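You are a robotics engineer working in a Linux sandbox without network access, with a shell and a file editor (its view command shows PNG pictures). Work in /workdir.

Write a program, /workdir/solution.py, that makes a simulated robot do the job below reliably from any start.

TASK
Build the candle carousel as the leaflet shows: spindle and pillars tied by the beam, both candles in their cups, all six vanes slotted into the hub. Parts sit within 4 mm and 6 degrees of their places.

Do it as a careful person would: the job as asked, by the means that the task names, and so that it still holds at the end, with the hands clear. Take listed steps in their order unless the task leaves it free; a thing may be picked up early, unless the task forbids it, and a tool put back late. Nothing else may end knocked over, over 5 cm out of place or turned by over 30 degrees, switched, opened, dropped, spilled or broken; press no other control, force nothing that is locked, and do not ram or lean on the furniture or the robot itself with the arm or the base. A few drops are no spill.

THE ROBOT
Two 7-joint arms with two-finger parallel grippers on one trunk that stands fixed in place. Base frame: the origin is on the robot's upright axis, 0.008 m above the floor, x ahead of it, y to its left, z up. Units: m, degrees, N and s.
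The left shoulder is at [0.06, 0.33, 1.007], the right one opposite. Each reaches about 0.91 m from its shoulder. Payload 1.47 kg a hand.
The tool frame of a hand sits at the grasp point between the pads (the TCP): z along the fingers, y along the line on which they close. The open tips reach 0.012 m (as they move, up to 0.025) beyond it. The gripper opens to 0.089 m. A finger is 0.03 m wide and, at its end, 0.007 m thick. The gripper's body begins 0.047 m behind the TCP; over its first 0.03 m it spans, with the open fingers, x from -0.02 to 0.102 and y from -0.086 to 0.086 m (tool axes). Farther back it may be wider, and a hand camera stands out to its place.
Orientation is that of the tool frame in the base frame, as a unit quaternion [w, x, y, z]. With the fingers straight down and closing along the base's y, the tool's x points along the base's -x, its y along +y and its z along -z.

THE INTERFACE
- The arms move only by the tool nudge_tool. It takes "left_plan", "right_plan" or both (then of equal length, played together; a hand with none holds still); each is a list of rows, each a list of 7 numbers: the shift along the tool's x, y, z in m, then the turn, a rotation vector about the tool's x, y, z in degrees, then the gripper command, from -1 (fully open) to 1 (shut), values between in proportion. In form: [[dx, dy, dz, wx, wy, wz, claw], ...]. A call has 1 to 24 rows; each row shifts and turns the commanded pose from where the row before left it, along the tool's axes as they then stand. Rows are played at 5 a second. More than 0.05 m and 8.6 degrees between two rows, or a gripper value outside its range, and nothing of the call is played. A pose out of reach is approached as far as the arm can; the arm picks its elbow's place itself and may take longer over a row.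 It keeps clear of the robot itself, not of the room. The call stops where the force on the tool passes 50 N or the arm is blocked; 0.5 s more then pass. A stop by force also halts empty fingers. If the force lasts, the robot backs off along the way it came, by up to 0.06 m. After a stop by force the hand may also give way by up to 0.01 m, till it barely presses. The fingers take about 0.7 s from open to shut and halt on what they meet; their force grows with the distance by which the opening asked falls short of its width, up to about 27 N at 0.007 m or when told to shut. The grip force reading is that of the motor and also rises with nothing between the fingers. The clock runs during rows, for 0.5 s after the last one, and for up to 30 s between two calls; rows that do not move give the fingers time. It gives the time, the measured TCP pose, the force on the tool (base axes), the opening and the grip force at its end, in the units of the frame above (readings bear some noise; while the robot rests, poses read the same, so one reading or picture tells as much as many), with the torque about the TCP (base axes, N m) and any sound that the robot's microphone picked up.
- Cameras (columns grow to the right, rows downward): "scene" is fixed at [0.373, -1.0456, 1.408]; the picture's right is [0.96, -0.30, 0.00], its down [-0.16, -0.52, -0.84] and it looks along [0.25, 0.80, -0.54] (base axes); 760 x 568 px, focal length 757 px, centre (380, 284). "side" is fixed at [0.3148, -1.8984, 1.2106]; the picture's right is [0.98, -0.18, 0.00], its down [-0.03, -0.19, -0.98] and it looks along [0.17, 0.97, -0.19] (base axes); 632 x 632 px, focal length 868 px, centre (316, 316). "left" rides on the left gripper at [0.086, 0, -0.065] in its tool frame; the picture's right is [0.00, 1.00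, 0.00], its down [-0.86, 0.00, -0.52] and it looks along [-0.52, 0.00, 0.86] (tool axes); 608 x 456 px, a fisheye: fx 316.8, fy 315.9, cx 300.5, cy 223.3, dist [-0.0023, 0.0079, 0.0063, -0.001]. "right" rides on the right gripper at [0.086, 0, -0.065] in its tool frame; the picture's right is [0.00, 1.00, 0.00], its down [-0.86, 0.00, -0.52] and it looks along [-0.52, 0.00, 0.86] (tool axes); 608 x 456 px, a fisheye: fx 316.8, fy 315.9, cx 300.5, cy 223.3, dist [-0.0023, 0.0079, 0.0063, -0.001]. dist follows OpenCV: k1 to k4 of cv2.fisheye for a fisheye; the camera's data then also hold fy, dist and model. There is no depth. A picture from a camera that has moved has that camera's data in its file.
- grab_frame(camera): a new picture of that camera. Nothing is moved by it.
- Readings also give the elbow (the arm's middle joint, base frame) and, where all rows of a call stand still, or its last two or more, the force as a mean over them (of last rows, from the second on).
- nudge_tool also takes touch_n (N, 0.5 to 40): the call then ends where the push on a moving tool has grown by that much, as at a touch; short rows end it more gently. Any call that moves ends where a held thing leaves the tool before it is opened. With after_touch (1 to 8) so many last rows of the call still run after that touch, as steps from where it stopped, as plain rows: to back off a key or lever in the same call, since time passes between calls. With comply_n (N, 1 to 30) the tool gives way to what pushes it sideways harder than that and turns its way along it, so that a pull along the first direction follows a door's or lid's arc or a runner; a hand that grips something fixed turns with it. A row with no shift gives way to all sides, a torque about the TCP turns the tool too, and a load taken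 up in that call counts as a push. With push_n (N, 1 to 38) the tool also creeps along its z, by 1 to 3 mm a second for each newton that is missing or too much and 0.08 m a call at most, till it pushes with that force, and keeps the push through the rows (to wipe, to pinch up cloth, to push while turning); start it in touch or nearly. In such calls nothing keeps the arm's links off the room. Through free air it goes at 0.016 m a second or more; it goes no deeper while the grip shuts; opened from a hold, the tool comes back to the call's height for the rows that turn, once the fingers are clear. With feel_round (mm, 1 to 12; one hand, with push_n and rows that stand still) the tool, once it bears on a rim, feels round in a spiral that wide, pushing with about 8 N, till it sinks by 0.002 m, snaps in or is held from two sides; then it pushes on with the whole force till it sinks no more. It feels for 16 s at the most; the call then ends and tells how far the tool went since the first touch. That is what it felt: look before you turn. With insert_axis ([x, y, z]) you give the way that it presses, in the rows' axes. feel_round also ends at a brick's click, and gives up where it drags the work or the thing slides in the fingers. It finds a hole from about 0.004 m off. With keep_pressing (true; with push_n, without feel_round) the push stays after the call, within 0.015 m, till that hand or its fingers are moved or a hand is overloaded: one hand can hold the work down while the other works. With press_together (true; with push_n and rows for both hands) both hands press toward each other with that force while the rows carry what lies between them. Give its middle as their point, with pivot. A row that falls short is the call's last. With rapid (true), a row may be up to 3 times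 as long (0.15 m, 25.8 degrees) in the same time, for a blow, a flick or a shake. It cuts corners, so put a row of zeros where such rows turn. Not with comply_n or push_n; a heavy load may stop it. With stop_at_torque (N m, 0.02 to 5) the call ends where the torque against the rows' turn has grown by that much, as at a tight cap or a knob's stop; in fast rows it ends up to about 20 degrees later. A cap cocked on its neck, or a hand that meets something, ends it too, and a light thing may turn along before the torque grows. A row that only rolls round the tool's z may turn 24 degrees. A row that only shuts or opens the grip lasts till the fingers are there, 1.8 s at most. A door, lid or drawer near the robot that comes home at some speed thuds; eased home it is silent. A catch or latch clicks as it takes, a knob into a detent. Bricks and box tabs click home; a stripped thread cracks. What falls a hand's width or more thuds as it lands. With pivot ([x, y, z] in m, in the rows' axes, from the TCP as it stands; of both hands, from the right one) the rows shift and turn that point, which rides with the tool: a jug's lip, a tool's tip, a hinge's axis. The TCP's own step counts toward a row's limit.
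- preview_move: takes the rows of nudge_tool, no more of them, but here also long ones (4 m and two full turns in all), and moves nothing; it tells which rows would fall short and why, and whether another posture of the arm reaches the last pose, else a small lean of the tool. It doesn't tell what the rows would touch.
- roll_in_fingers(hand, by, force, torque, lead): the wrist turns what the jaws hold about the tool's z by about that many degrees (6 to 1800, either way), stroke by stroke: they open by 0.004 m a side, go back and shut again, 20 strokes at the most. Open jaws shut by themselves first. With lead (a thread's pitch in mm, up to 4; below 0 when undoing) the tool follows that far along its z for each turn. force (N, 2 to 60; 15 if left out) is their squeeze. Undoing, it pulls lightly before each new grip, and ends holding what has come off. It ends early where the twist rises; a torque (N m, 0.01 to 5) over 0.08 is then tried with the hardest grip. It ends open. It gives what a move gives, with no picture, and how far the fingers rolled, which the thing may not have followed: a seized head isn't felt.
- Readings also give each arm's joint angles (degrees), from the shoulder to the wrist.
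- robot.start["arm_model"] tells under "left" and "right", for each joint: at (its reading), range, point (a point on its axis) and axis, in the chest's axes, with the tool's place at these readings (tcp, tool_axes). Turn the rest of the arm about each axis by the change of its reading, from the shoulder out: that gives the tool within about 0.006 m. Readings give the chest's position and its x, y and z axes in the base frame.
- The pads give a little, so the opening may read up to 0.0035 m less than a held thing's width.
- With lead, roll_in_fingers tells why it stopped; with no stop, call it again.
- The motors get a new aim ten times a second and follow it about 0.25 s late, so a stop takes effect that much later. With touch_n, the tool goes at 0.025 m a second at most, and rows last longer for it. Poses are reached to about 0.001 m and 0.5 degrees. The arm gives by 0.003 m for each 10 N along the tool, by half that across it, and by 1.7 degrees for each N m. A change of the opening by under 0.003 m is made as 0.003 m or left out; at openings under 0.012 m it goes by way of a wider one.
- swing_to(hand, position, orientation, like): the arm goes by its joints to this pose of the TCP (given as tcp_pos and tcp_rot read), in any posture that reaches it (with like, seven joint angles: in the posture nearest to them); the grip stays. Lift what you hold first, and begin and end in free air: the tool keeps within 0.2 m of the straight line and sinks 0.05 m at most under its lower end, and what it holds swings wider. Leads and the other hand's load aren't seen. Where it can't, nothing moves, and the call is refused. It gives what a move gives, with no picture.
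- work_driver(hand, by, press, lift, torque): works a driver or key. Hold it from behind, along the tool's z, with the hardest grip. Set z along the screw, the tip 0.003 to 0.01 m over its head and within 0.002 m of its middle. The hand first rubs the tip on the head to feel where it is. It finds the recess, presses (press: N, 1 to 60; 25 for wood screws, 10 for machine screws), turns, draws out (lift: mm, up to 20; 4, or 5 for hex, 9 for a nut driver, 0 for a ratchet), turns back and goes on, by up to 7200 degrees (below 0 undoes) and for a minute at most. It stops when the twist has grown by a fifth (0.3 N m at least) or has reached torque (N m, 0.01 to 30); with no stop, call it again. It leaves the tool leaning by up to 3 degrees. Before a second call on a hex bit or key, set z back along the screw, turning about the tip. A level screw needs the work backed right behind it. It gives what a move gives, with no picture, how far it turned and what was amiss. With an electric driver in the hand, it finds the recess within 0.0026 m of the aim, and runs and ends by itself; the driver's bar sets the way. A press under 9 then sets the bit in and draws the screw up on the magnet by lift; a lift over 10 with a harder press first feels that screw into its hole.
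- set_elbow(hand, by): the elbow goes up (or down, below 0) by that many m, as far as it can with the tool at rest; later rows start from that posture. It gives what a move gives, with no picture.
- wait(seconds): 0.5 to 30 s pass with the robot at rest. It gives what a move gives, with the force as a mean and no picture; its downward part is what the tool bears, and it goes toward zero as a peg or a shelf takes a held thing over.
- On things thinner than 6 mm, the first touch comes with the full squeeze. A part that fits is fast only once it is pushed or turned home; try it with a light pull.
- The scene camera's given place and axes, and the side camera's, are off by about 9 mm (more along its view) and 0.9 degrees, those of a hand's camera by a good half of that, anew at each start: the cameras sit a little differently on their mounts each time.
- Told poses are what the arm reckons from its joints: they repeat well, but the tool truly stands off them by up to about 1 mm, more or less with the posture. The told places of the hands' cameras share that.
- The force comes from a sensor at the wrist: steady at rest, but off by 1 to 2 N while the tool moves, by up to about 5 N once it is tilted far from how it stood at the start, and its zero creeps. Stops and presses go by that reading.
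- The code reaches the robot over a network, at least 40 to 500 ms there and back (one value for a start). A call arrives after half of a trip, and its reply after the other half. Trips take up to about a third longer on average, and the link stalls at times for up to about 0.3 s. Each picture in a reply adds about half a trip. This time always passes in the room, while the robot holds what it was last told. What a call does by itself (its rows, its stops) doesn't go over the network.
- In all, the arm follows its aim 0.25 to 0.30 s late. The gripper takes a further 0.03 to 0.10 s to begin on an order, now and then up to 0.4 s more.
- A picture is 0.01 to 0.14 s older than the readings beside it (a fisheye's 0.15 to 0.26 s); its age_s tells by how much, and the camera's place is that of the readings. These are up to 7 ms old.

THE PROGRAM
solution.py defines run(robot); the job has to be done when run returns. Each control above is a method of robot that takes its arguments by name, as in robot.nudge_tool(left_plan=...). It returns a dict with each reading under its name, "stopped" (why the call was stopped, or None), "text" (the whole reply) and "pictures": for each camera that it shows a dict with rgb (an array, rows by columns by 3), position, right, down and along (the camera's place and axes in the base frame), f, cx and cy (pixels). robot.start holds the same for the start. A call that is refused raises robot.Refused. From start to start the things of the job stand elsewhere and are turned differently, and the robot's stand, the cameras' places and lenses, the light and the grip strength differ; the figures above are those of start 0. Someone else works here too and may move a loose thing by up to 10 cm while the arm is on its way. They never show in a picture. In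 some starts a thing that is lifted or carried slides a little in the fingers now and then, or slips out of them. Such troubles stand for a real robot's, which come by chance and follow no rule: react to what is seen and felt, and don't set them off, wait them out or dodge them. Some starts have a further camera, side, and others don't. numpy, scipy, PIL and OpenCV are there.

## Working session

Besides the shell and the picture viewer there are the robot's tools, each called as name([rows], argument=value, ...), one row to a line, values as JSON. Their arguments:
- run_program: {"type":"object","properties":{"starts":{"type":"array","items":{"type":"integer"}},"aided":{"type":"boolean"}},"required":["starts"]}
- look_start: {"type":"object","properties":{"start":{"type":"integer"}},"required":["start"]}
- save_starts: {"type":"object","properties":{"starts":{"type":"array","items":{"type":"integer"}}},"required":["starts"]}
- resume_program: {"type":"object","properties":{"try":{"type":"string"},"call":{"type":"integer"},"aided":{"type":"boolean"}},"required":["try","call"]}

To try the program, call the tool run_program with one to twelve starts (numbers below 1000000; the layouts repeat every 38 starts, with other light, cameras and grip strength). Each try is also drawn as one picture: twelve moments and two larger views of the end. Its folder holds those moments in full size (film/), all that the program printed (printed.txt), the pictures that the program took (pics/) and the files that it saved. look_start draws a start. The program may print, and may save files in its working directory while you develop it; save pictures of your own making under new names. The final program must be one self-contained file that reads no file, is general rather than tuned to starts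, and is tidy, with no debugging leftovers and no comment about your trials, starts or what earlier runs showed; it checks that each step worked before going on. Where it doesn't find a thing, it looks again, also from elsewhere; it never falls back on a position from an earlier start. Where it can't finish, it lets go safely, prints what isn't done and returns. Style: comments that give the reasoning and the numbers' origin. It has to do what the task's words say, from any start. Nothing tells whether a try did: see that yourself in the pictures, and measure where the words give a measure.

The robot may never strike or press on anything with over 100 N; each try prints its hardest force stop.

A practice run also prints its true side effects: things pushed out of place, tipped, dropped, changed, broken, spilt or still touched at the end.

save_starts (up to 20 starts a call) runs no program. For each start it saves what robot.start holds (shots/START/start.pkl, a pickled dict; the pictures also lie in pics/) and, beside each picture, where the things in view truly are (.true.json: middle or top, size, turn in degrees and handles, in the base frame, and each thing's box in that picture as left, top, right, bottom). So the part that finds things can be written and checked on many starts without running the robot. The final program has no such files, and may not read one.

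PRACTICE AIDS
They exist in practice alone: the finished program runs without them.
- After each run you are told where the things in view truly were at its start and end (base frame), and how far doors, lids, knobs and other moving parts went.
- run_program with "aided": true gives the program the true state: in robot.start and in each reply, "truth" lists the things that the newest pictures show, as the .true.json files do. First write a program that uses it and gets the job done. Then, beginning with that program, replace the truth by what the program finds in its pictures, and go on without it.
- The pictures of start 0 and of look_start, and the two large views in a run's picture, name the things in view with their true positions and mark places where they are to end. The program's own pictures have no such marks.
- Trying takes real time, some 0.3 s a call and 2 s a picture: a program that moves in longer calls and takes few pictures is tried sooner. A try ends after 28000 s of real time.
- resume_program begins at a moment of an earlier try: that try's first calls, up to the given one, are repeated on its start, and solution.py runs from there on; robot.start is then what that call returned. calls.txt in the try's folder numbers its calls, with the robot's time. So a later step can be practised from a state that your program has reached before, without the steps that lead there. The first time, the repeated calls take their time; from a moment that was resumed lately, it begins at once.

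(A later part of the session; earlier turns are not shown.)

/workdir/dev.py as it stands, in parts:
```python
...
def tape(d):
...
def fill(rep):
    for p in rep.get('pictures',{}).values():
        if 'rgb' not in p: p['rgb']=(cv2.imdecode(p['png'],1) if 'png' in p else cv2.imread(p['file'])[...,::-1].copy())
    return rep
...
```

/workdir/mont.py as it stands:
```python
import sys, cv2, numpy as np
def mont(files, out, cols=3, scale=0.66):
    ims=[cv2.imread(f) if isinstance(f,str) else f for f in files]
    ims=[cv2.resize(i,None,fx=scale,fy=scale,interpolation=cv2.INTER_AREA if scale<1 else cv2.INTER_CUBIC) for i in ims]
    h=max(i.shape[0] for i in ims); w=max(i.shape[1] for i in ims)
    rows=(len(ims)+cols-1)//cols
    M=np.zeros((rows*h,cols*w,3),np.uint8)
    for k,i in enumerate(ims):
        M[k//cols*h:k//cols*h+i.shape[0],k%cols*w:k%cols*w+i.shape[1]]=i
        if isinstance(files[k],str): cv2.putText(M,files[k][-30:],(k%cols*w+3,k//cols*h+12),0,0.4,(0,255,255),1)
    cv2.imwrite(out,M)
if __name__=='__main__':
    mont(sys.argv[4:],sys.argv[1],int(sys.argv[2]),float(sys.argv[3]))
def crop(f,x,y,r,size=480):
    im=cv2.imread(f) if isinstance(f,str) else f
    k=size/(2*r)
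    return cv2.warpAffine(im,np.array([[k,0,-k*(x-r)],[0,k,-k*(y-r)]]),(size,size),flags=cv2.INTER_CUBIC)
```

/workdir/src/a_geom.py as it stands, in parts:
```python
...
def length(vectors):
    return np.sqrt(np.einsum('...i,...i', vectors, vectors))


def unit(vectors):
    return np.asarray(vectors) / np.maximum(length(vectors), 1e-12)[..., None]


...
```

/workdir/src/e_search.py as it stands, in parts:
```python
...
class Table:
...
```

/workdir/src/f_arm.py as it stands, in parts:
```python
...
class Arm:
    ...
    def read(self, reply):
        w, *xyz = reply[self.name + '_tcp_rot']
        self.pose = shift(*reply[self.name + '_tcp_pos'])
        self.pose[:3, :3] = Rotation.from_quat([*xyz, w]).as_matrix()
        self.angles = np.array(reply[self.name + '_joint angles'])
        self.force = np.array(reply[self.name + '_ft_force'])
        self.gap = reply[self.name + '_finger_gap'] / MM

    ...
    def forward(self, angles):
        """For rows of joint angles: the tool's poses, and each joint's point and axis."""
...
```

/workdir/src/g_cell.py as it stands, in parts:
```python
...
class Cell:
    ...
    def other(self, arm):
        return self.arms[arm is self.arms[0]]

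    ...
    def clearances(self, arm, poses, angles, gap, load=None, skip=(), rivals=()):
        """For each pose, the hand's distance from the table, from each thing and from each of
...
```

View /workdir/start0/pics/000_scene.png

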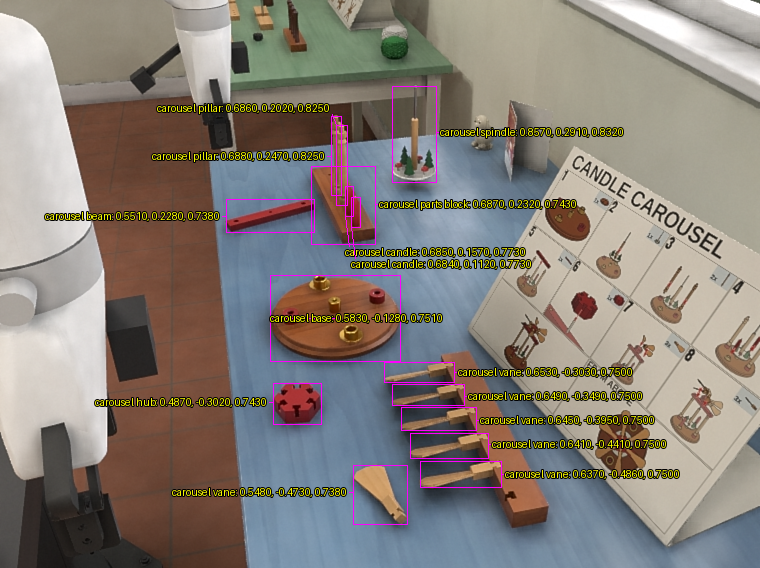

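run_program(starts=[0,3,11,8], aided=true)

```text
start 0: the program ran to its end; ended at 138 s after 75 calls; force stops 0; side effects: none; picture: runs/010_start0/film.png
truly, at the start (base frame, m): carousel base middle [0.583, -0.128, 0.751], turned 5.0 degrees; carousel spindle middle [0.857, 0.291, 0.832], turned 112.0 degrees; carousel pillar middle [0.688, 0.247, 0.825], turned -2.0 degrees; carousel candle middle [0.685, 0.157, 0.773], turned -2.0 degrees; carousel pillar middle [0.686, 0.202, 0.825], turned -2.0 degrees; carousel candle middle [0.684, 0.112, 0.773], turned -2.0 degrees; carousel beam middle [0.551, 0.228, 0.738], turned 13.0 degrees; carousel hub middle [0.487, -0.302, 0.743], turned 137.0 degrees; carousel vane middle [0.653, -0.303, 0.75], turned 175.0 degrees; carousel vane middle [0.649, -0.349, 0.75], turned 175.0 degrees; carousel vane middle [0.645, -0.395, 0.75], turned 175.0 degrees; carousel vane middle [0.641, -0.441, 0.75], turned 175.0 degrees; carousel vane middle [0.637, -0.486, 0.75], turned 175.0 degrees; carousel vane middle [0.548, -0.473, 0.738], turned 98.0 degrees; carousel parts block middle [0.687, 0.232, 0.743], turned -92.0 degrees
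truly, at the end (base frame, m): carousel base middle [0.583, -0.128, 0.751], turned 5.0 degrees; carousel spindle middle [0.583, -0.128, 0.852], turned 73.0 degrees; carousel pillar middle [0.688, 0.247, 0.825], turned -2.0 degrees; carousel candle middle [0.685, 0.157, 0.773], turned -2.0 degrees; carousel pillar middle [0.516, -0.133, 0.836], turned -115.0 degrees; carousel candle middle [0.683, 0.112, 0.773], turned -2.0 degrees; carousel beam middle [0.551, 0.228, 0.738], turned 13.0 degrees; carousel hub middle [0.487, -0.302, 0.743], turned 137.0 degrees; carousel vane middle [0.653, -0.303, 0.75], turned 175.0 degrees; carousel vane middle [0.649, -0.349, 0.75], turned 175.0 degrees; carousel vane middle [0.645, -0.395, 0.75], turned 175.0 degrees; carousel vane middle [0.641, -0.441, 0.75], turned 175.0 degrees; carousel vane middle [0.637, -0.486, 0.75], turned 175.0 degrees; carousel vane middle [0.548, -0.473, 0.738], turned 98.0 degrees; vane rail middle [0.7, -0.423, 0.745], turned 175.0 degrees; carousel parts block middle [0.687, 0.232, 0.743], turned -92.0 degrees
m.solve(pose[None], near)[0][0])
    ~~~~~~~~~~~^^^^^^^^^^^^^^^^^^^^^^^^^^^^^^^^^^^^^^^^^^^^^^
  File "solution.py", line 1243, in travel
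    arm.follow(route, goal)
    ~~~~~~~~~~^^^^^^^^^^^^^
  File "solution.py", line 1123, in follow
    raise Mishap(f'the {self.name} arm refused a move: {refusal}') from None
<run_path>.Mishap: the right arm refused a move: it found no way there; nothing moved

start 3: the program ran to its end; ended at 98 s after 52 calls; force stops 0; side effects: none; picture: runs/010_start3/film.png
truly, at the start (base frame, m): carousel base middle [0.565, 0.042, 0.751], turned -83.0 degrees; carousel spindle middle [0.704, 0.468, 0.832], turned 15.0 degrees; carousel pillar middle [0.555, 0.336, 0.825], turned -5.0 degrees; carousel candle middle [0.546, 0.246, 0.773], turned -5.0 degrees; carousel pillar middle [0.55, 0.291, 0.825], turned -5.0 degrees; carousel candle middle [0.542, 0.201, 0.773], turned -5.0 degrees; carousel beam middle [0.41, 0.287, 0.739], turned 77.0 degrees; carousel hub middle [0.409, -0.138, 0.743], turned 57.0 degrees; carousel vane middle [0.526, -0.16, 0.75], turned 168.0 degrees; carousel vane middle [0.65, -0.234, 0.739], turned -101.0 degrees; carousel vane middle [0.507, -0.25, 0.75], turned 168.0 degrees; carousel vane middle [0.498, -0.295, 0.75], turned 168.0 degrees; carousel vane middle [0.489, -0.34, 0.75], turned 168.0 degrees; carousel vane middle [0.479, -0.385, 0.75], turned 168.0 degrees; vane rail middle [0.558, -0.284, 0.745], turned 168.0 degrees; carousel parts block middle [0.553, 0.321, 0.744], turned -95.0 degrees
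truly, at the end (base frame, m): carousel base middle [0.565, 0.042, 0.751], turned -83.0 degrees; carousel spindle middle [0.565, 0.041, 0.852], turned -26.0 degrees; carousel pillar middle [0.555, 0.336, 0.825], turned -5.0 degrees; carousel candle middle [0.546, 0.246, 0.773], turned -5.0 degrees; carousel pillar middle [0.55, 0.291, 0.825], turned -5.0 degrees; carousel candle middle [0.542, 0.201, 0.773], turned -5.0 degrees; carousel beam middle [0.41, 0.287, 0.739], turned 77.0 degrees; carousel hub middle [0.409, -0.138, 0.743], turned 57.0 degrees; carousel vane middle [0.526, -0.16, 0.75], turned 168.0 degrees; carousel vane middle [0.65, -0.234, 0.739], turned -101.0 degrees; carousel vane middle [0.507, -0.25, 0.75], turned 168.0 degrees; carousel vane middle [0.498, -0.295, 0.75], turned 168.0 degrees; carousel vane middle [0.489, -0.34, 0.75], turned 168.0 degrees; carousel vane middle [0.479, -0.385, 0.75], turned 168.0 degrees; carousel parts block middle [0.553, 0.321, 0.744], turned -95.0 degrees; vane rail middle [0.558, -0.284, 0.745], turned 168.0 degrees
m.solve(pose[None], near)[0][0])
    ~~~~~~~~~~~^^^^^^^^^^^^^^^^^^^^^^^^^^^^^^^^^^^^^^^^^^^^^^
  File "solution.py", line 1243, in travel
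    arm.follow(route, goal)
    ~~~~~~~~~~^^^^^^^^^^^^^
  File "solution.py", line 1123, in follow
    raise Mishap(f'the {self.name} arm refused a move: {refusal}') from None
<run_path>.Mishap: the right arm refused a move: it found no way there; nothing moved

start 11: the program ran to its end; ended at 284 s after 144 calls; force stops 0; side effects: none; picture: runs/010_start11/film.png
truly, at the start (base frame, m): carousel base middle [0.581, -0.04, 0.759], turned -81.0 degrees; carousel spindle middle [0.42, 0.43, 0.84], turned 5.0 degrees; carousel pillar middle [0.656, 0.249, 0.833], turned -8.0 degrees; carousel candle middle [0.643, 0.16, 0.781], turned -8.0 degrees; carousel pillar middle [0.65, 0.205, 0.833], turned -8.0 degrees; carousel candle middle [0.637, 0.116, 0.781], turned -8.0 degrees; carousel beam middle [0.412, 0.192, 0.747], turned 178.0 degrees; carousel hub middle [0.472, -0.228, 0.751], turned -84.0 degrees; carousel vane middle [0.603, -0.221, 0.758], turned 169.0 degrees; carousel vane middle [0.594, -0.266, 0.758], turned 169.0 degrees; carousel vane middle [0.586, -0.312, 0.758], turned 169.0 degrees; carousel vane middle [0.577, -0.357, 0.758], turned 169.0 degrees; carousel vane middle [0.568, -0.402, 0.758], turned 169.0 degrees; carousel vane middle [0.375, -0.47, 0.747], turned 147.0 degrees; vane rail middle [0.637, -0.345, 0.753], turned 169.0 degrees; candle carousel leaflet middle [0.864, -0.238, 0.873], turned -85.0 degrees
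truly, at the end (base frame, m): carousel base middle [0.586, -0.059, 0.759], turned -81.0 degrees; carousel spindle middle [0.586, -0.059, 0.86], turned -133.0 degrees; carousel pillar middle [0.713, -0.086, 0.749], turned 155.0 degrees; carousel candle middle [0.65, -0.029, 0.796], turned 165.0 degrees; carousel pillar middle [0.576, 0.008, 0.844], turned -37.0 degrees; carousel candle middle [0.633, 0.116, 0.781], turned -6.0 degrees; carousel beam middle [0.412, 0.192, 0.747], turned 178.0 degrees; carousel hub middle [0.472, -0.228, 0.751], turned -84.0 degrees; carousel vane middle [0.603, -0.221, 0.758], turned 169.0 degrees; carousel vane middle [0.594, -0.266, 0.758], turned 169.0 degrees; carousel vane middle [0.586, -0.312, 0.758], turned 169.0 degrees; carousel vane middle [0.577, -0.357, 0.758], turned 169.0 degrees; carousel vane middle [0.568, -0.402, 0.758], turned 169.0 degrees; carousel vane middle [0.375, -0.47, 0.747], turned 147.0 degrees; carousel parts block middle [0.646, 0.236, 0.752], turned -96.0 degrees; candle carousel leaflet middle [0.864, -0.238, 0.873], turned -85.0 degrees
rm.solve(pose[None], near)[0][0])
    ~~~~~~~~~~~^^^^^^^^^^^^^^^^^^^^^^^^^^^^^^^^^^^^^^^^^^^^^^
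  File "solution.py", line 1243, in travel
    arm.follow(route, goal)
    ~~~~~~~~~~^^^^^^^^^^^^^
  File "solution.py", line 1123, in follow
    raise Mishap(f'the {self.name} arm refused a move: {refusal}') from None
<run_path>.Mishap: the left arm refused a move: it found no way there; nothing moved

start 8: the program ran to its end; ended at 95 s after 48 calls; force stops 0; side effects: none; picture: runs/010_start8/film.png
truly, at the start (base frame, m): carousel base middle [0.552, 0.049, 0.758], turned -160.0 degrees; carousel spindle middle [0.723, 0.435, 0.827], turned -34.0 degrees; carousel pillar middle [0.629, 0.363, 0.832], turned -7.0 degrees; carousel candle middle [0.618, 0.274, 0.78], turned -7.0 degrees; carousel pillar middle [0.624, 0.319, 0.832], turned -7.0 degrees; carousel candle middle [0.613, 0.229, 0.78], turned -7.0 degrees; carousel beam middle [0.398, 0.307, 0.746], turned -86.0 degrees; carousel hub middle [0.487, -0.225, 0.75], turned -167.0 degrees; carousel vane middle [0.576, -0.121, 0.758], turned -173.0 degrees; carousel vane middle [0.582, -0.167, 0.758], turned -173.0 degrees; carousel vane middle [0.587, -0.213, 0.758], turned -173.0 degrees; carousel vane middle [0.593, -0.258, 0.758], turned -173.0 degrees; carousel vane middle [0.479, -0.321, 0.746], turned -31.0 degrees; carousel vane middle [0.506, -0.456, 0.746], turned -154.0 degrees; carousel parts block middle [0.627, 0.348, 0.751], turned -97.0 degrees; vane rail middle [0.647, -0.229, 0.752], turned -173.0 degrees
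truly, at the end (base frame, m): carousel base middle [0.552, 0.049, 0.759], turned -160.0 degrees; carousel spindle middle [0.552, 0.048, 0.86], turned -49.0 degrees; carousel pillar middle [0.629, 0.363, 0.832], turned -7.0 degrees; carousel candle middle [0.618, 0.274, 0.78], turned -7.0 degrees; carousel pillar middle [0.624, 0.319, 0.832], turned -7.0 degrees; carousel candle middle [0.613, 0.229, 0.78], turned -7.0 degrees; carousel beam middle [0.398, 0.307, 0.746], turned -86.0 degrees; carousel hub middle [0.487, -0.225, 0.75], turned -167.0 degrees; carousel vane middle [0.576, -0.121, 0.758], turned -173.0 degrees; carousel vane middle [0.582, -0.167, 0.758], turned -173.0 degrees; carousel vane middle [0.587, -0.213, 0.758], turned -173.0 degrees; carousel vane middle [0.593, -0.258, 0.758], turned -173.0 degrees; carousel vane middle [0.479, -0.321, 0.746], turned -31.0 degrees; carousel vane middle [0.506, -0.456, 0.746], turned -154.0 degrees; vane rail middle [0.647, -0.229, 0.752], turned -173.0 degrees; carousel parts block middle [0.627, 0.348, 0.751], turned -97.0 degrees
m.solve(pose[None], near)[0][0])
    ~~~~~~~~~~~^^^^^^^^^^^^^^^^^^^^^^^^^^^^^^^^^^^^^^^^^^^^^^
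  File "solution.py", line 1243, in travel
    arm.follow(route, goal)
    ~~~~~~~~~~^^^^^^^^^^^^^
  File "solution.py", line 1123, in follow
    raise Mishap(f'the {self.name} arm refused a move: {refusal}') from None
<run_path>.Mishap: the right arm refused a move: it found no way there; nothing moved
```

```bash
cd /workdir && grep -v '^\[[0-9]* [0-9]*s\] \(leaflet\|block\|rail\|spindle\|pillar\|beam\|hub\|candle\|vane\) ' runs/010_start11/log.txt | cut -c1-170 | grep -v 'measured \[' | head -120
```

```text
[24 40s] base [581.46 -40.06 740.23] (np.float64(0.8667072428484479), np.int64(1640)) [array([-4.3 ,  0.1 ,  0.79,  0.45, -0.21, -0.05]), array([-0.93, -1.66,  2.83,  0.2
[24 40s] FOUND leaflet [array([ 869.8 , -236.5 ,  871.49])]
[24 40s] FOUND block [array([654.62, 234.31, 751.17])]
[24 40s] FOUND rail [array([ 636.69, -345.32,  753.62])]
[24 40s] FOUND spindle [array([420.4 , 429.56, 840.65])]
[24 40s] FOUND pillar [array([656.73, 249.12, 832.44]), array([650.02, 204.21, 832.61])]
[24 40s] FOUND beam [array([412.27, 192.33, 746.82])]
[24 40s] FOUND hub [array([ 472.  , -228.24,  751.55])]
[24 40s] FOUND candle [array([643.67, 159.93, 781.02]), array([637.01, 115.46, 781.2 ])]
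[24 40s] FOUND vane [array([ 577.64, -356.99,  759.63]), array([ 568.85, -402.02,  759.67]), array([ 604.14, -221.7 ,  759.28]), array([ 586.55, -311.93,  759.42]), array
[24 40s] PLAN spindle left 0.08 30 [  1.  -3.  -0. 141. -36.  56. 128.] 15 [ 35.  22.   0. 116.   2.  12.  -2.]
[28 62s] pre-grasp spindle 0.95 81 [-0.66  0.85 -0.35  0.26  0.1   0.05]
[31 68s] gap 12.8 [ 0.5 -0.2 -0.2] [ 0.03  0.17  0.24 -0.13 -0.06 -0.02]
[32 70s] lifted 12.8 [ 0.3 -0.2 -0.7]
[34 76s] watch 3.88 [-140.88 -140.88   17.43] [ 37.  36.   0. 152.  15. -72. 131.]
[38 82s]   measured spindle 0.88 143 [ 0.27  0.15 -0.28  0.21 -0.06  1.32] [0.05 0.04 0.09 0.02 0.04 1.47]
[38 82s]   measured base 0.76 423 [-0.09  0.34 -0.01 -0.01 -0.    0.02] [0.33 0.33 0.05 0.01 0.01 0.08]
[38 82s] correction [-0.12  0.22  0.28  0.19 -0.12 -1.44]
[40 89s] left STOP stopped in row 16 (left hand): the force on the tool changed by as much as was asked; the commanded pose now lies on the row's line, as far along as th
[40 89s] peck [0. 0. 0.] left -1.4 of 16.0 [0.26 0.21] [0.2 0.5 1. ]
[45 93s] PLACED spindle 0.79 146 [ 0.43 -0.12 21.1 ] [-0.24 -0.36] -135.1
[45 93s] PLAN pillar left 0.15 35 [  -4.   41.   -0.   79.   34.   76. -123.] 20 [ 50.  50.   0.  65. -38.  70. 104.]
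[51 103s] pre-grasp pillar 0.85 37 [-2.79 -8.4   0.63 -2.98  1.01  0.58]
[54 109s] gap 13.6 [-0.2 -0.1  0.1] [ 0.49  0.09  0.25 -0.15  0.07  0.09]
[55 112s] lifted 13.6 [ 0.2 -0.1 -0.5]
[61 129s] watch 3.92 [  99.62 -172.55   17.43] [-13.  59.  -0.  71.  57. 105.  -4.]
[66 136s]   measured pillar 0.86 130 [ 4.49 -0.2   0.57  0.01 -1.76 -0.15] [0.06 0.13 0.06 0.05 0.03 1.48]
[66 136s]   measured base 0.79 383 [ 0.08 -0.06 -0.01  0.   -0.01 -0.14] [0.33 0.34 0.05 0.01 0.01 0.07]
[66 136s] correction [-5.14  0.96  0.03  0.19  1.98  0.03]
[70 140s]   measured pillar 0.83 130 [-0.05  0.23 -0.08  0.09  0.   -0.12] [0.06 0.13 0.07 0.05 0.03 1.48]
[70 140s]   measured base 0.79 395 [-0.06 -0.03 -0.02  0.   -0.01  0.02] [0.33 0.34 0.05 0.01 0.01 0.07]
[70 140s] correction [ 0.34 -0.8  -0.16 -0.17 -0.42  0.25]
[72 146s] left STOP stopped in row 15 (left hand): the force on the tool changed by as much as was asked; the commanded pose now lies on the row's line, as far along as t
[72 146s] peck [0. 0. 0.] left -1.0 of 12.0 [-0.29  0.36] [ 0.4 -0.3  1.2]
[77 151s] PLACED pillar 0.9 137 [-67.22   0.03  20.19] [-0.07 -0.02] -59.7
[77 151s] PLAN pillar left 0.01 65 [ 11.  35.  -0. 137.  -3. -57.   1.] 15 [ 26.  32.  -1. 139. -12. -56.   2.]
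[83 162s] pre-grasp pillar 0.88 85 [-6.52 -1.17 -0.11  0.05 -0.2  -3.98]
[86 168s] gap 13.299999999999999 [-0.1  0.6  0. ] [-0.26  0.14  0.01  0.09 -0.37  0.02]
[87 170s] lifted 13.299999999999999 [-0.2  0.3 -0.2]
[91 176s] watch 3.85 [-140.88 -140.88   17.43] [ 49.  38.   1. 145.  28. -67. 130.]
[96 186s]   measured pillar 0.82 112 [-1.29  0.37  0.45  0.29  0.29 -0.6 ] [0.09 0.16 0.07 0.06 0.04 1.47]
[96 186s]   measured base 0.78 250 [ 0.2   0.17 -0.01 -0.01  0.    0.15] [0.33 0.33 0.05 0.01 0.01 0.08]
[96 186s] correction [ 0.54 -0.29 -0.21 -0.21 -0.37  0.99]
[98 192s] left STOP stopped in row 15 (left hand): the force on the tool changed by as much as was asked; the commanded pose now lies on the row's line, as far along as t
[98 192s] peck [0. 0. 0.] left -1.0 of 12.0 [0.57 0.4 ] [0.  0.  0.5]
[103 196s] PLACED pillar 0.78 140 [68.11 -0.26 20.3 ] [-0.12 -0.17] -135.1
[103 196s] PLAN candle left 0.2 15 [ 21.  41.  -0.  85. -16.  61. 120.] 11 [ 27.  49.   0.  71.  17.  56. -78.]
[108 205s] pre-grasp candle 0.9 28 [ 1.97  6.51 -0.07  1.19 -0.44  0.32]
[111 211s] gap 13.899999999999999 [ 0.3 -0.2  0.4] [-0.08 -0.2  -0.17 -0.11 -0.01 -0.26]
[112 214s] lifted 13.899999999999999 [0.1 0.1 0.1]
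[115 222s] watch 5.89 [-169.05  169.05   73.09] [ 64.  40.  -0. 104. -76.  79.  58.]
[122 234s]   measured candle 0.90 27 [-1.37  0.06  2.49 -0.12  0.6  -0.04] [0.32 0.08 0.84 0.09 0.4  1.49]
[122 234s]   measured base 0.77 291 [ 0.15 -0.1   0.01  0.   -0.   -0.16] [0.35 0.37 0.05 0.01 0.01 0.09]
[122 234s] correction [ 231.51 -417.84 -318.79   -3.81    3.39  -96.04]
[130 264s]   measured candle 0.85 59 [-0.37  0.12 -0.94  0.15 -0.44  1.86] [0.11 0.07 0.13 0.09 0.14 1.49]
[130 264s]   measured base 0.29 269 [-0.29  0.31  0.02  0.   -0.   -0.04] [0.34 0.33 0.05 0.01 0.01 0.11]
[130 264s] correction [ 1.19  0.79  2.53  0.1   0.57 -2.  ]
[134 268s]   measured candle 0.84 61 [-0.3   0.   -0.28 -0.    0.08  0.33] [0.11 0.07 0.12 0.1  0.14 1.49]
[134 268s]   measured base 0.28 272 [-0.62  0.49  0.01  0.   -0.    0.35] [0.34 0.33 0.05 0.01 0.01 0.11]
[134 268s] correction [ 0.41 -1.34 -0.15 -0.26  0.02  0.31]
[136 274s] left STOP stopped in row 15 (left hand): the force on the tool changed by as much as was asked; the commanded pose now lies on the row's line, as far along as 
[136 274s] peck [0. 0. 0.] left -2.4 of 11.0 [-0.18 -0.18] [ 0.3 -0.3  0.7]
[141 279s] PLACED candle 0.93 72 [  1.55 -70.02  20.9 ] [-0.2  -0.22] 165.1
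[141 279s] PLAN candle left 0.05 60 [ 24.  41.   1. 131.  10. -52.  -2.] 15 [ 43.  37.   1. 137.   9. -54.  -1.]
[144 284s] REFUSED swing_to it found no way there; nothing moved
[144 284s] Traceback (most recent call last):
  File "solution.py", line 1613, in run
    try: _run(_Tap(robot))
         ~~~~^^^^^^^^^^^^^
  File "solution.py", line 1559, in run
    J.finish(p,*J.fit(p,Seat(on_base(0,71*k,23),11,ring(11,4))),doubt((.5,.5,2),(1,1,.01)))
                ~~~~~^^^^^^^^^^^^^^^^^^^^^^^^^^^^^^^^^^^^^^^^^^
  File "solution.py", line 1524, in fit
    self.pick(part, plan)
    ~~~~~~~~~^^^^^^^^^^^^
  File "solution.py", line 1429, in pick
    self.come_to(arm, part.pose @ grasp.pose @ shift(z=-STAND_OFF), plan.pick_angles)
    ~~~~~~~~~~~~^^^^^^^^^^^^^^^^^^^^^^^^^^^^^^^^^^^^^^^^^^^^^^^^^^^^^^^^^^^^^^^^^^^^^
  File "solution.py", line 1423, in come_to
    self.travel(arm, pose, arm.solve(pose[None], near)[0][0])
    ~~~~~~~~~~~^^^^^^^^^^^^^^^^^^^^^^^^^^^^^^^^^^^^^^^^^^^^^^
  File "solution.py", line 1243, in travel
    arm.follow(route, goal)
    ~~~~~~~~~~^^^^^^^^^^^^^
  File "solution.py", line 1123, in follow
    raise Mishap(f'the {self.name} arm refused a move: {refusal}') from None
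<run_path>.Mishap: the left arm refused a move: it found no way there; nothing moved

[144 284s] END real 337 cpu 30
```

View /workdir/runs/010_start11/film.png

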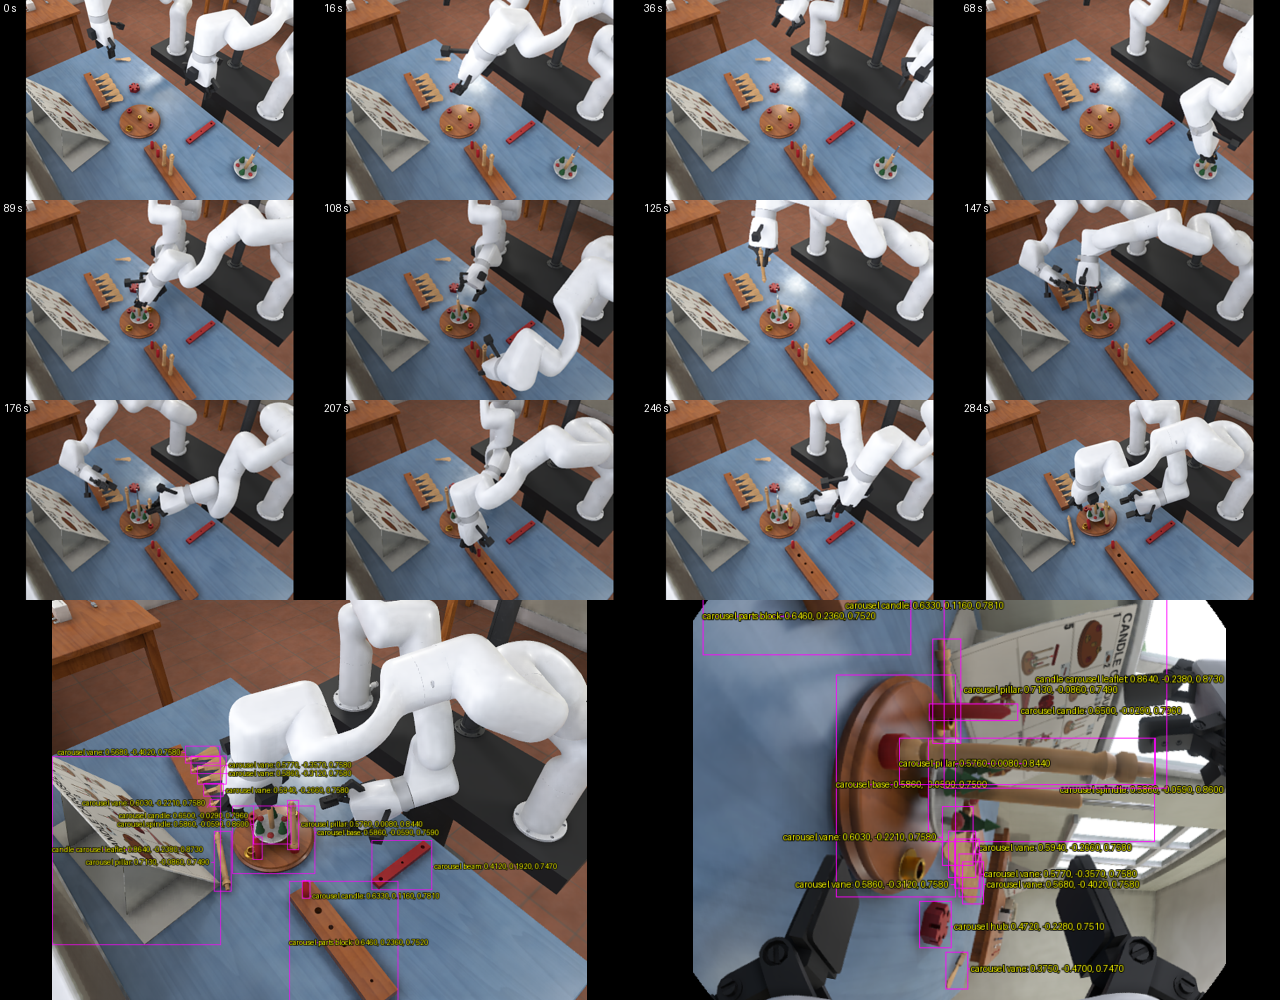

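```bash
cd /workdir && cat > t10.py <<'E'
import dev
from dev import *
dev.log=lambda *a:None
for d in sys.argv[1:]:
    st,calls=tape(d); C=Cell(types.SimpleNamespace(start=st)); C.table=Table(.5); print(d); t=0
    for i,(n,k,rep) in enumerate(calls):
        if n=='swing_to':
            a=C.arms[k['hand']=='right']; path=np.linspace(a.angles,k['like'],40); P=a.forward(path)[0]; p=P[:,:3,3]
            u=unit(p[-1]-p[0]); s=np.clip((p-p[0])@u,0,length(p[-1]-p[0])); dev_=length(p-p[0]-s[:,None]*u).max(); sink=min(p[0,2],p[-1,2])-p[:,2].min()
            room=C.clearances(a,P,path,a.gap,rivals=[C.other(a).angles])[:,-1]
            dq=np.abs(path[-1]-path[0]).max()
            bad=isinstance(rep,str)
            if bad or abs(rep['t']-t-(.9+dq/50))>1.5 or np.abs(np.array(rep[a.name+'_joint angles'])-k['like']).max()>3 or room.min()<.02 or dev_>.15:
              print(i+1,a.name,'REF' if bad else 'dt %.1f exp %.1f off %.1f'%(rep['t']-t,.9+dq/50,np.abs(np.array(rep[a.name+'_joint angles'])-k['like']).max()),'dev %.3f sink %.3f'%(dev_,sink),room[[0,room.argmin(),-1]]*1e3,path[0].round(),path[-1].round())
        if isinstance(rep,dict) and 't' in rep:
            t=rep['t']
            if 'left_tcp_pos' in rep:
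                for a in C.arms: a.read(rep)
E
python t10.py runs/010_start{0,3,8,11}; python - <<'E'
from dev import *
st,calls=tape('runs/010_start11')
for i,(n,k,r) in enumerate(calls):
    if isinstance(r,dict):
        for t in r.get('truth') or []:
            if 'block' in t['name'] and n=='grab_frame': print(i+1,t['centre'],t['yaw'],end=' | ')
E
```

```text
runs/010_start0
56 left dt 1.4 exp 1.1 off 3.2 dev 0.003 sink 0.000 [30. 30. 30.] [ 26.  41.  -4.  76. -34.  72. 110.] [ 25.  37.  -1.  66. -34.  84. 104.]
61 right dt 2.2 exp 1.3 off 2.5 dev 0.003 sink 0.000 [30.   19.73 19.73] [-17.  -1.   1. 156. 101.  69.  72.] [-12.  17.   1. 146. 109.  69.  62.]
73 right dt 3.0 exp 1.6 off 0.8 dev 0.011 sink 0.000 [30.    9.82 13.97] [-14.  17.   3. 146. 109.  69.  62.] [-10. -19.   1. 148.  96.  61.  99.]
74 right dt 3.1 exp 3.2 off 1.3 dev 0.034 sink 0.000 [14.1 14.1 30. ] [-10. -18.   0. 148.  96.  61.  99.] [-14. -42.   0. 129.   5.  73. -14.]
75 right REF dev 0.145 sink 0.000 [ 30.   -79.31 -79.31] [-12. -42.  -1. 129.   4.  73. -14.] [ 45.  38.  -3.  77.  12.  16. -11.]
runs/010_start3
51 right dt 2.8 exp 2.8 off 3.5 dev 0.212 sink 0.000 [ 30.   -28.04 -13.94] [-13. -42.  -0. 129.   4.  73. -14.] [ 37.  30.   6. 102. -47. -21.  35.]
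52 right REF dev 0.008 sink 0.000 [-14.86 -92.53 -92.53] [ 38.  30.   4. 101. -50. -21.  38.] [ 47.  47.  -4. 103. -25. -38.  17.]
runs/010_start8
34 left dt 2.6 exp 2.6 off 4.4 dev 0.076 sink 0.000 [30. 30. 30.] [ -7.  44.   1.  46.  -8.  87. -15.] [ 29.   4.   1. 130.  -8.  16.  12.]
36 right dt 4.8 exp 3.8 off 1.9 dev 0.165 sink 0.000 [30. 30. 30.] [-13. -42.  -0. 129.   4.  73. -14.] [ 35.  36.  -0. 150.  -0. -69. 129.]
48 right REF dev 0.021 sink 0.000 [30.   -5.71  8.24] [ 33.  36.   2. 150.  -0. -69. 127.] [ 34. -12.   0. 155.  -3. -26. 130.]
runs/010_start11
26 left dt 4.3 exp 3.7 off 3.9 dev 0.014 sink 0.000 [30. 30. 30.] [-13. -42.  -0. 130.   4.  73. -14.] [  5.  -7.   1. 136. -32.  65. 126.]
35 right dt 5.7 exp 3.8 off 0.4 dev 0.147 sink 0.000 [30.   16.07 30.  ] [-13. -42.  -0. 129.   4.  73. -14.] [ 37.  36.   0. 152.  15. -72. 131.]
57 left dt 1.9 exp 1.5 off 4.0 dev 0.011 sink 0.000 [30. 30. 30.] [  -6.   40.    2.   74.   30.   82. -117.] [  -6.   41.    1.   45.   31.  107. -104.]
80 left dt 3.4 exp 3.3 off 3.5 dev 0.119 sink 0.006 [30. 30. 30.] [ 56.  54.  -6.  27. -29.  98.  87.] [ 10. -10.  -2. 148. -13. -23.   9.]
92 right dt 5.6 exp 3.6 off 0.7 dev 0.216 sink 0.000 [30. 30. 30.] [-12.  59.  -2.  71.  58. 106.  -5.] [ 49. -26.   6. 135. 113. -31.  31.]
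93 right dt 2.9 exp 2.9 off 1.1 dev 0.074 sink 0.000 [30.   17.73 30.  ] [ 48. -26.   6. 134. 113. -31.  31.] [ 49.  38.   1. 145.  28. -67. 130.]
116 left dt 4.2 exp 2.7 off 0.9 dev 0.112 sink 0.000 [30. 30. 30.] [ 27.  47.   1.  69.  16.  59. -77.] [-14. -42.   0. 129.   5.  73. -14.]
118 right dt 3.6 exp 3.4 off 0.2 dev 0.222 sink 0.141 [30. 30. 30.] [ 51.   4.   3. 148.  47. -43. 106.] [ 64.  23.   0. 106. -73.  84.  43.]
144 left REF dev 0.035 sink 0.024 [ 30.   -60.58 -60.58] [ 23.  43.   5.  60.  11.  74. -74.] [ 28.   8.  -0. 146.  19. -34. -10.]
7 [0.654, 0.235, 0.752] -98.0 | 10 [0.654, 0.235, 0.752] -98.0 | 13 [0.654, 0.235, 0.752] -98.0 | 28 [0.654, 0.235, 0.752] -98.0 | 37 [0.654, 0.235, 0.752] -98.0 | 38 [0.654, 0.235, 0.752] -98.0 | 44 [0.654, 0.235, 0.752] -98.0 | 45 [0.654, 0.235, 0.752] -98.0 | 51 [0.654, 0.235, 0.752] -98.0 | 83 [0.646, 0.236, 0.752] -96.0 | 95 [0.646, 0.235, 0.752] -96.0 | 96 [0.646, 0.235, 0.752] -96.0 | 102 [0.646, 0.235, 0.752] -96.0 | 103 [0.646, 0.235, 0.752] -96.0 | 108 [0.646, 0.235, 0.752] -96.0 | 121 [0.646, 0.236, 0.752] -96.0 | 122 [0.646, 0.236, 0.752] -96.0 | 129 [0.646, 0.236, 0.752] -96.0 | 130 [0.646, 0.236, 0.752] -96.0 | 133 [0.646, 0.236, 0.752] -96.0 | 134 [0.646, 0.236, 0.752] -96.0 | 140 [0.646, 0.236, 0.752] -96.0 | 141 [0.646, 0.236, 0.752] -96.0 | 
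```

```bash
cd /workdir && ls runs/010_start11/ runs/010_start11/pics | head -70 | tr '\n' ' '; for s in 0 3 8; do grep -E 'PLAN|pre-grasp|peck|PLACED|correction|gap' runs/010_start$s/log.txt | cut -c1-150; done; python - <<'E'
from dev import *
st,calls=tape('runs/010_start11')
ims=[list(fill(calls[i-1][2])['pictures'].values())[0]['rgb'][...,::-1] for i in (28,51,83,108)]
cv2.imwrite('v/a.png',np.vstack([np.hstack(ims[:2]),np.hstack(ims[2:])]))
E
```

```text
runs/010_start11/: calls.txt film film.png log.txt pics printed.txt snap038.jpg snap045.jpg snap066.jpg snap070.jpg snap077.jpg snap096.jpg snap103.jpg snap122.jpg snap130.jpg snap134.jpg snap141.jpg solution.py tape.pkl  runs/010_start11/pics: 000_left.json 000_left.png 000_right.json 000_right.png 000_scene.json 000_scene.png 000_side.json 000_side.png 009_left.json 009_left.png 013_left.json 013_left.png 017_left.json 017_left.png 022_right.json 022_right.png 025_right.json 025_right.png 029_right.json 029_right.png 036_left.json 036_left.png 048_left.json 048_left.png 049_right.json 049_right.png 056_left.json 056_left.png 057_right.json 057_right.png 065_left.json 065_left.png 083_left.json 083_left.png 084_right.json 084_right.png 088_left.json 088_left.png 089_right.json 089_right.png 096_left.json 096_left.png 097_right.json 097_right.png 104_left.json 104_left.png 119_left.json 119_left.png [24 40s] PLAN spindle left 0.0 30 [ 3. 54. -0. 66. -2. 30.  3.] 21 [ 41.  31.  -0. 102.  -1.  17.   2.]
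[28 60s] pre-grasp spindle 0.96 86 [-0.21 -0.25 -1.15  0.04  0.01 -0.65]
[31 65s] gap 13.0 [ 0.  -1.1 -0.1] [ 0.15  0.05 -0.03 -0.06 -0.04 -0.23]
[38 76s] correction [-0.42 -0.    0.06  0.5   0.32  0.36]
[40 82s] peck [0. 0. 0.] left -2.0 of 16.0 [ 0.19 -0.52] [-0.1  0.6  1.3]
[45 87s] PLACED spindle 0.75 199 [ 0.12 -0.4  20.09] [ 0.14 -0.01] -45.4
[45 87s] PLAN pillar left 0.11 35 [ 23.  44.  -0.  78. -37.  68. 114.] 21 [ 45.  25.  -1. 117. -24.   3.  27.]
[51 96s] pre-grasp pillar 0.86 34 [-0.64  0.83  0.46  0.24 -0.06 -0.1 ]
[54 102s] gap 13.7 [ 0.5 -1.1  0.3] [ 0.36 -0.04 -0.24 -0.14  0.01 -0.17]
[64 118s] correction [-1.53  0.43 -0.55  0.07  0.27  0.5 ]
[66 124s] peck [0. 0. 0.] left -0.6 of 12.0 [0.48 0.1 ] [0.  0.  0.8]
[71 129s] PLACED pillar 0.8 134 [-66.98   0.98  20.73] [-0.35 -0.31] -44.9
[71 129s] PLAN pillar right 0.14 50 [ 43.  63.   1.  63.  14.   4. -15.] 7 [   3.   49.   -0.   72.   48.   82. -124.]
[24 35s] PLAN spindle left 0.03 60 [ -9.  37.   1. 125.  12. -43.  -6.] 16 [ 35.  26.   1. 142.  16. -48.  -5.]
[28 57s] pre-grasp spindle 0.9 118 [-0.17 -1.16 -1.16 -0.47  0.34  0.65]
[31 62s] gap 12.8 [-0.1  0.   0. ] [ 0.09 -0.09  0.01  0.14  0.11  0.23]
[40 76s] correction [ 0.21 -1.63  0.16 -0.33 -0.09 -0.84]
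[42 82s] peck [0. 0. 0.] left -2.0 of 16.0 [ 0.62 -0.32] [0.4 0.  0.9]
[47 86s] PLACED spindle 0.79 213 [-0.29 -0.09 21.11] [0.1  0.22] -120.1
[47 86s] PLAN pillar right 0.08 65 [ 50.  58.  -8.  86. -30. -33.  25.] 20 [ 26.  34.  -1. 138. -13. -57.   3.]
[24 40s] PLAN spindle left 0.01 30 [ -7.  45.  -0.  73.  -8.  59. -14.] 21 [ 29.  10.  -0. 132. -13.   8.  16.]
[28 60s] pre-grasp spindle 0.9 90 [-0.46 -0.33 -0.34 -0.07  0.51  1.16]
[31 66s] gap 12.9 [ 0.3 -1.   0.1] [ 0.33 -0.26 -0.47  0.04 -0.01 -0.03]
[39 81s] correction [-0.69 -0.82  0.05  0.02  0.03  0.34]
[41 87s] peck [0. 0. 0.] left -1.7 of 16.0 [ 0.11 -0.5 ] [-0.1  0.4  0.7]
[46 91s] PLACED spindle 0.81 168 [-0.21 -0.44 21.43] [ 0.02 -0.01] -44.9
[46 91s] PLAN pillar right 0.11 50 [ 48.  64.  -1.  60. -17.   6.  19.] 1 [ 42.  17.   3. 146.  16. -33.  -7.]
```

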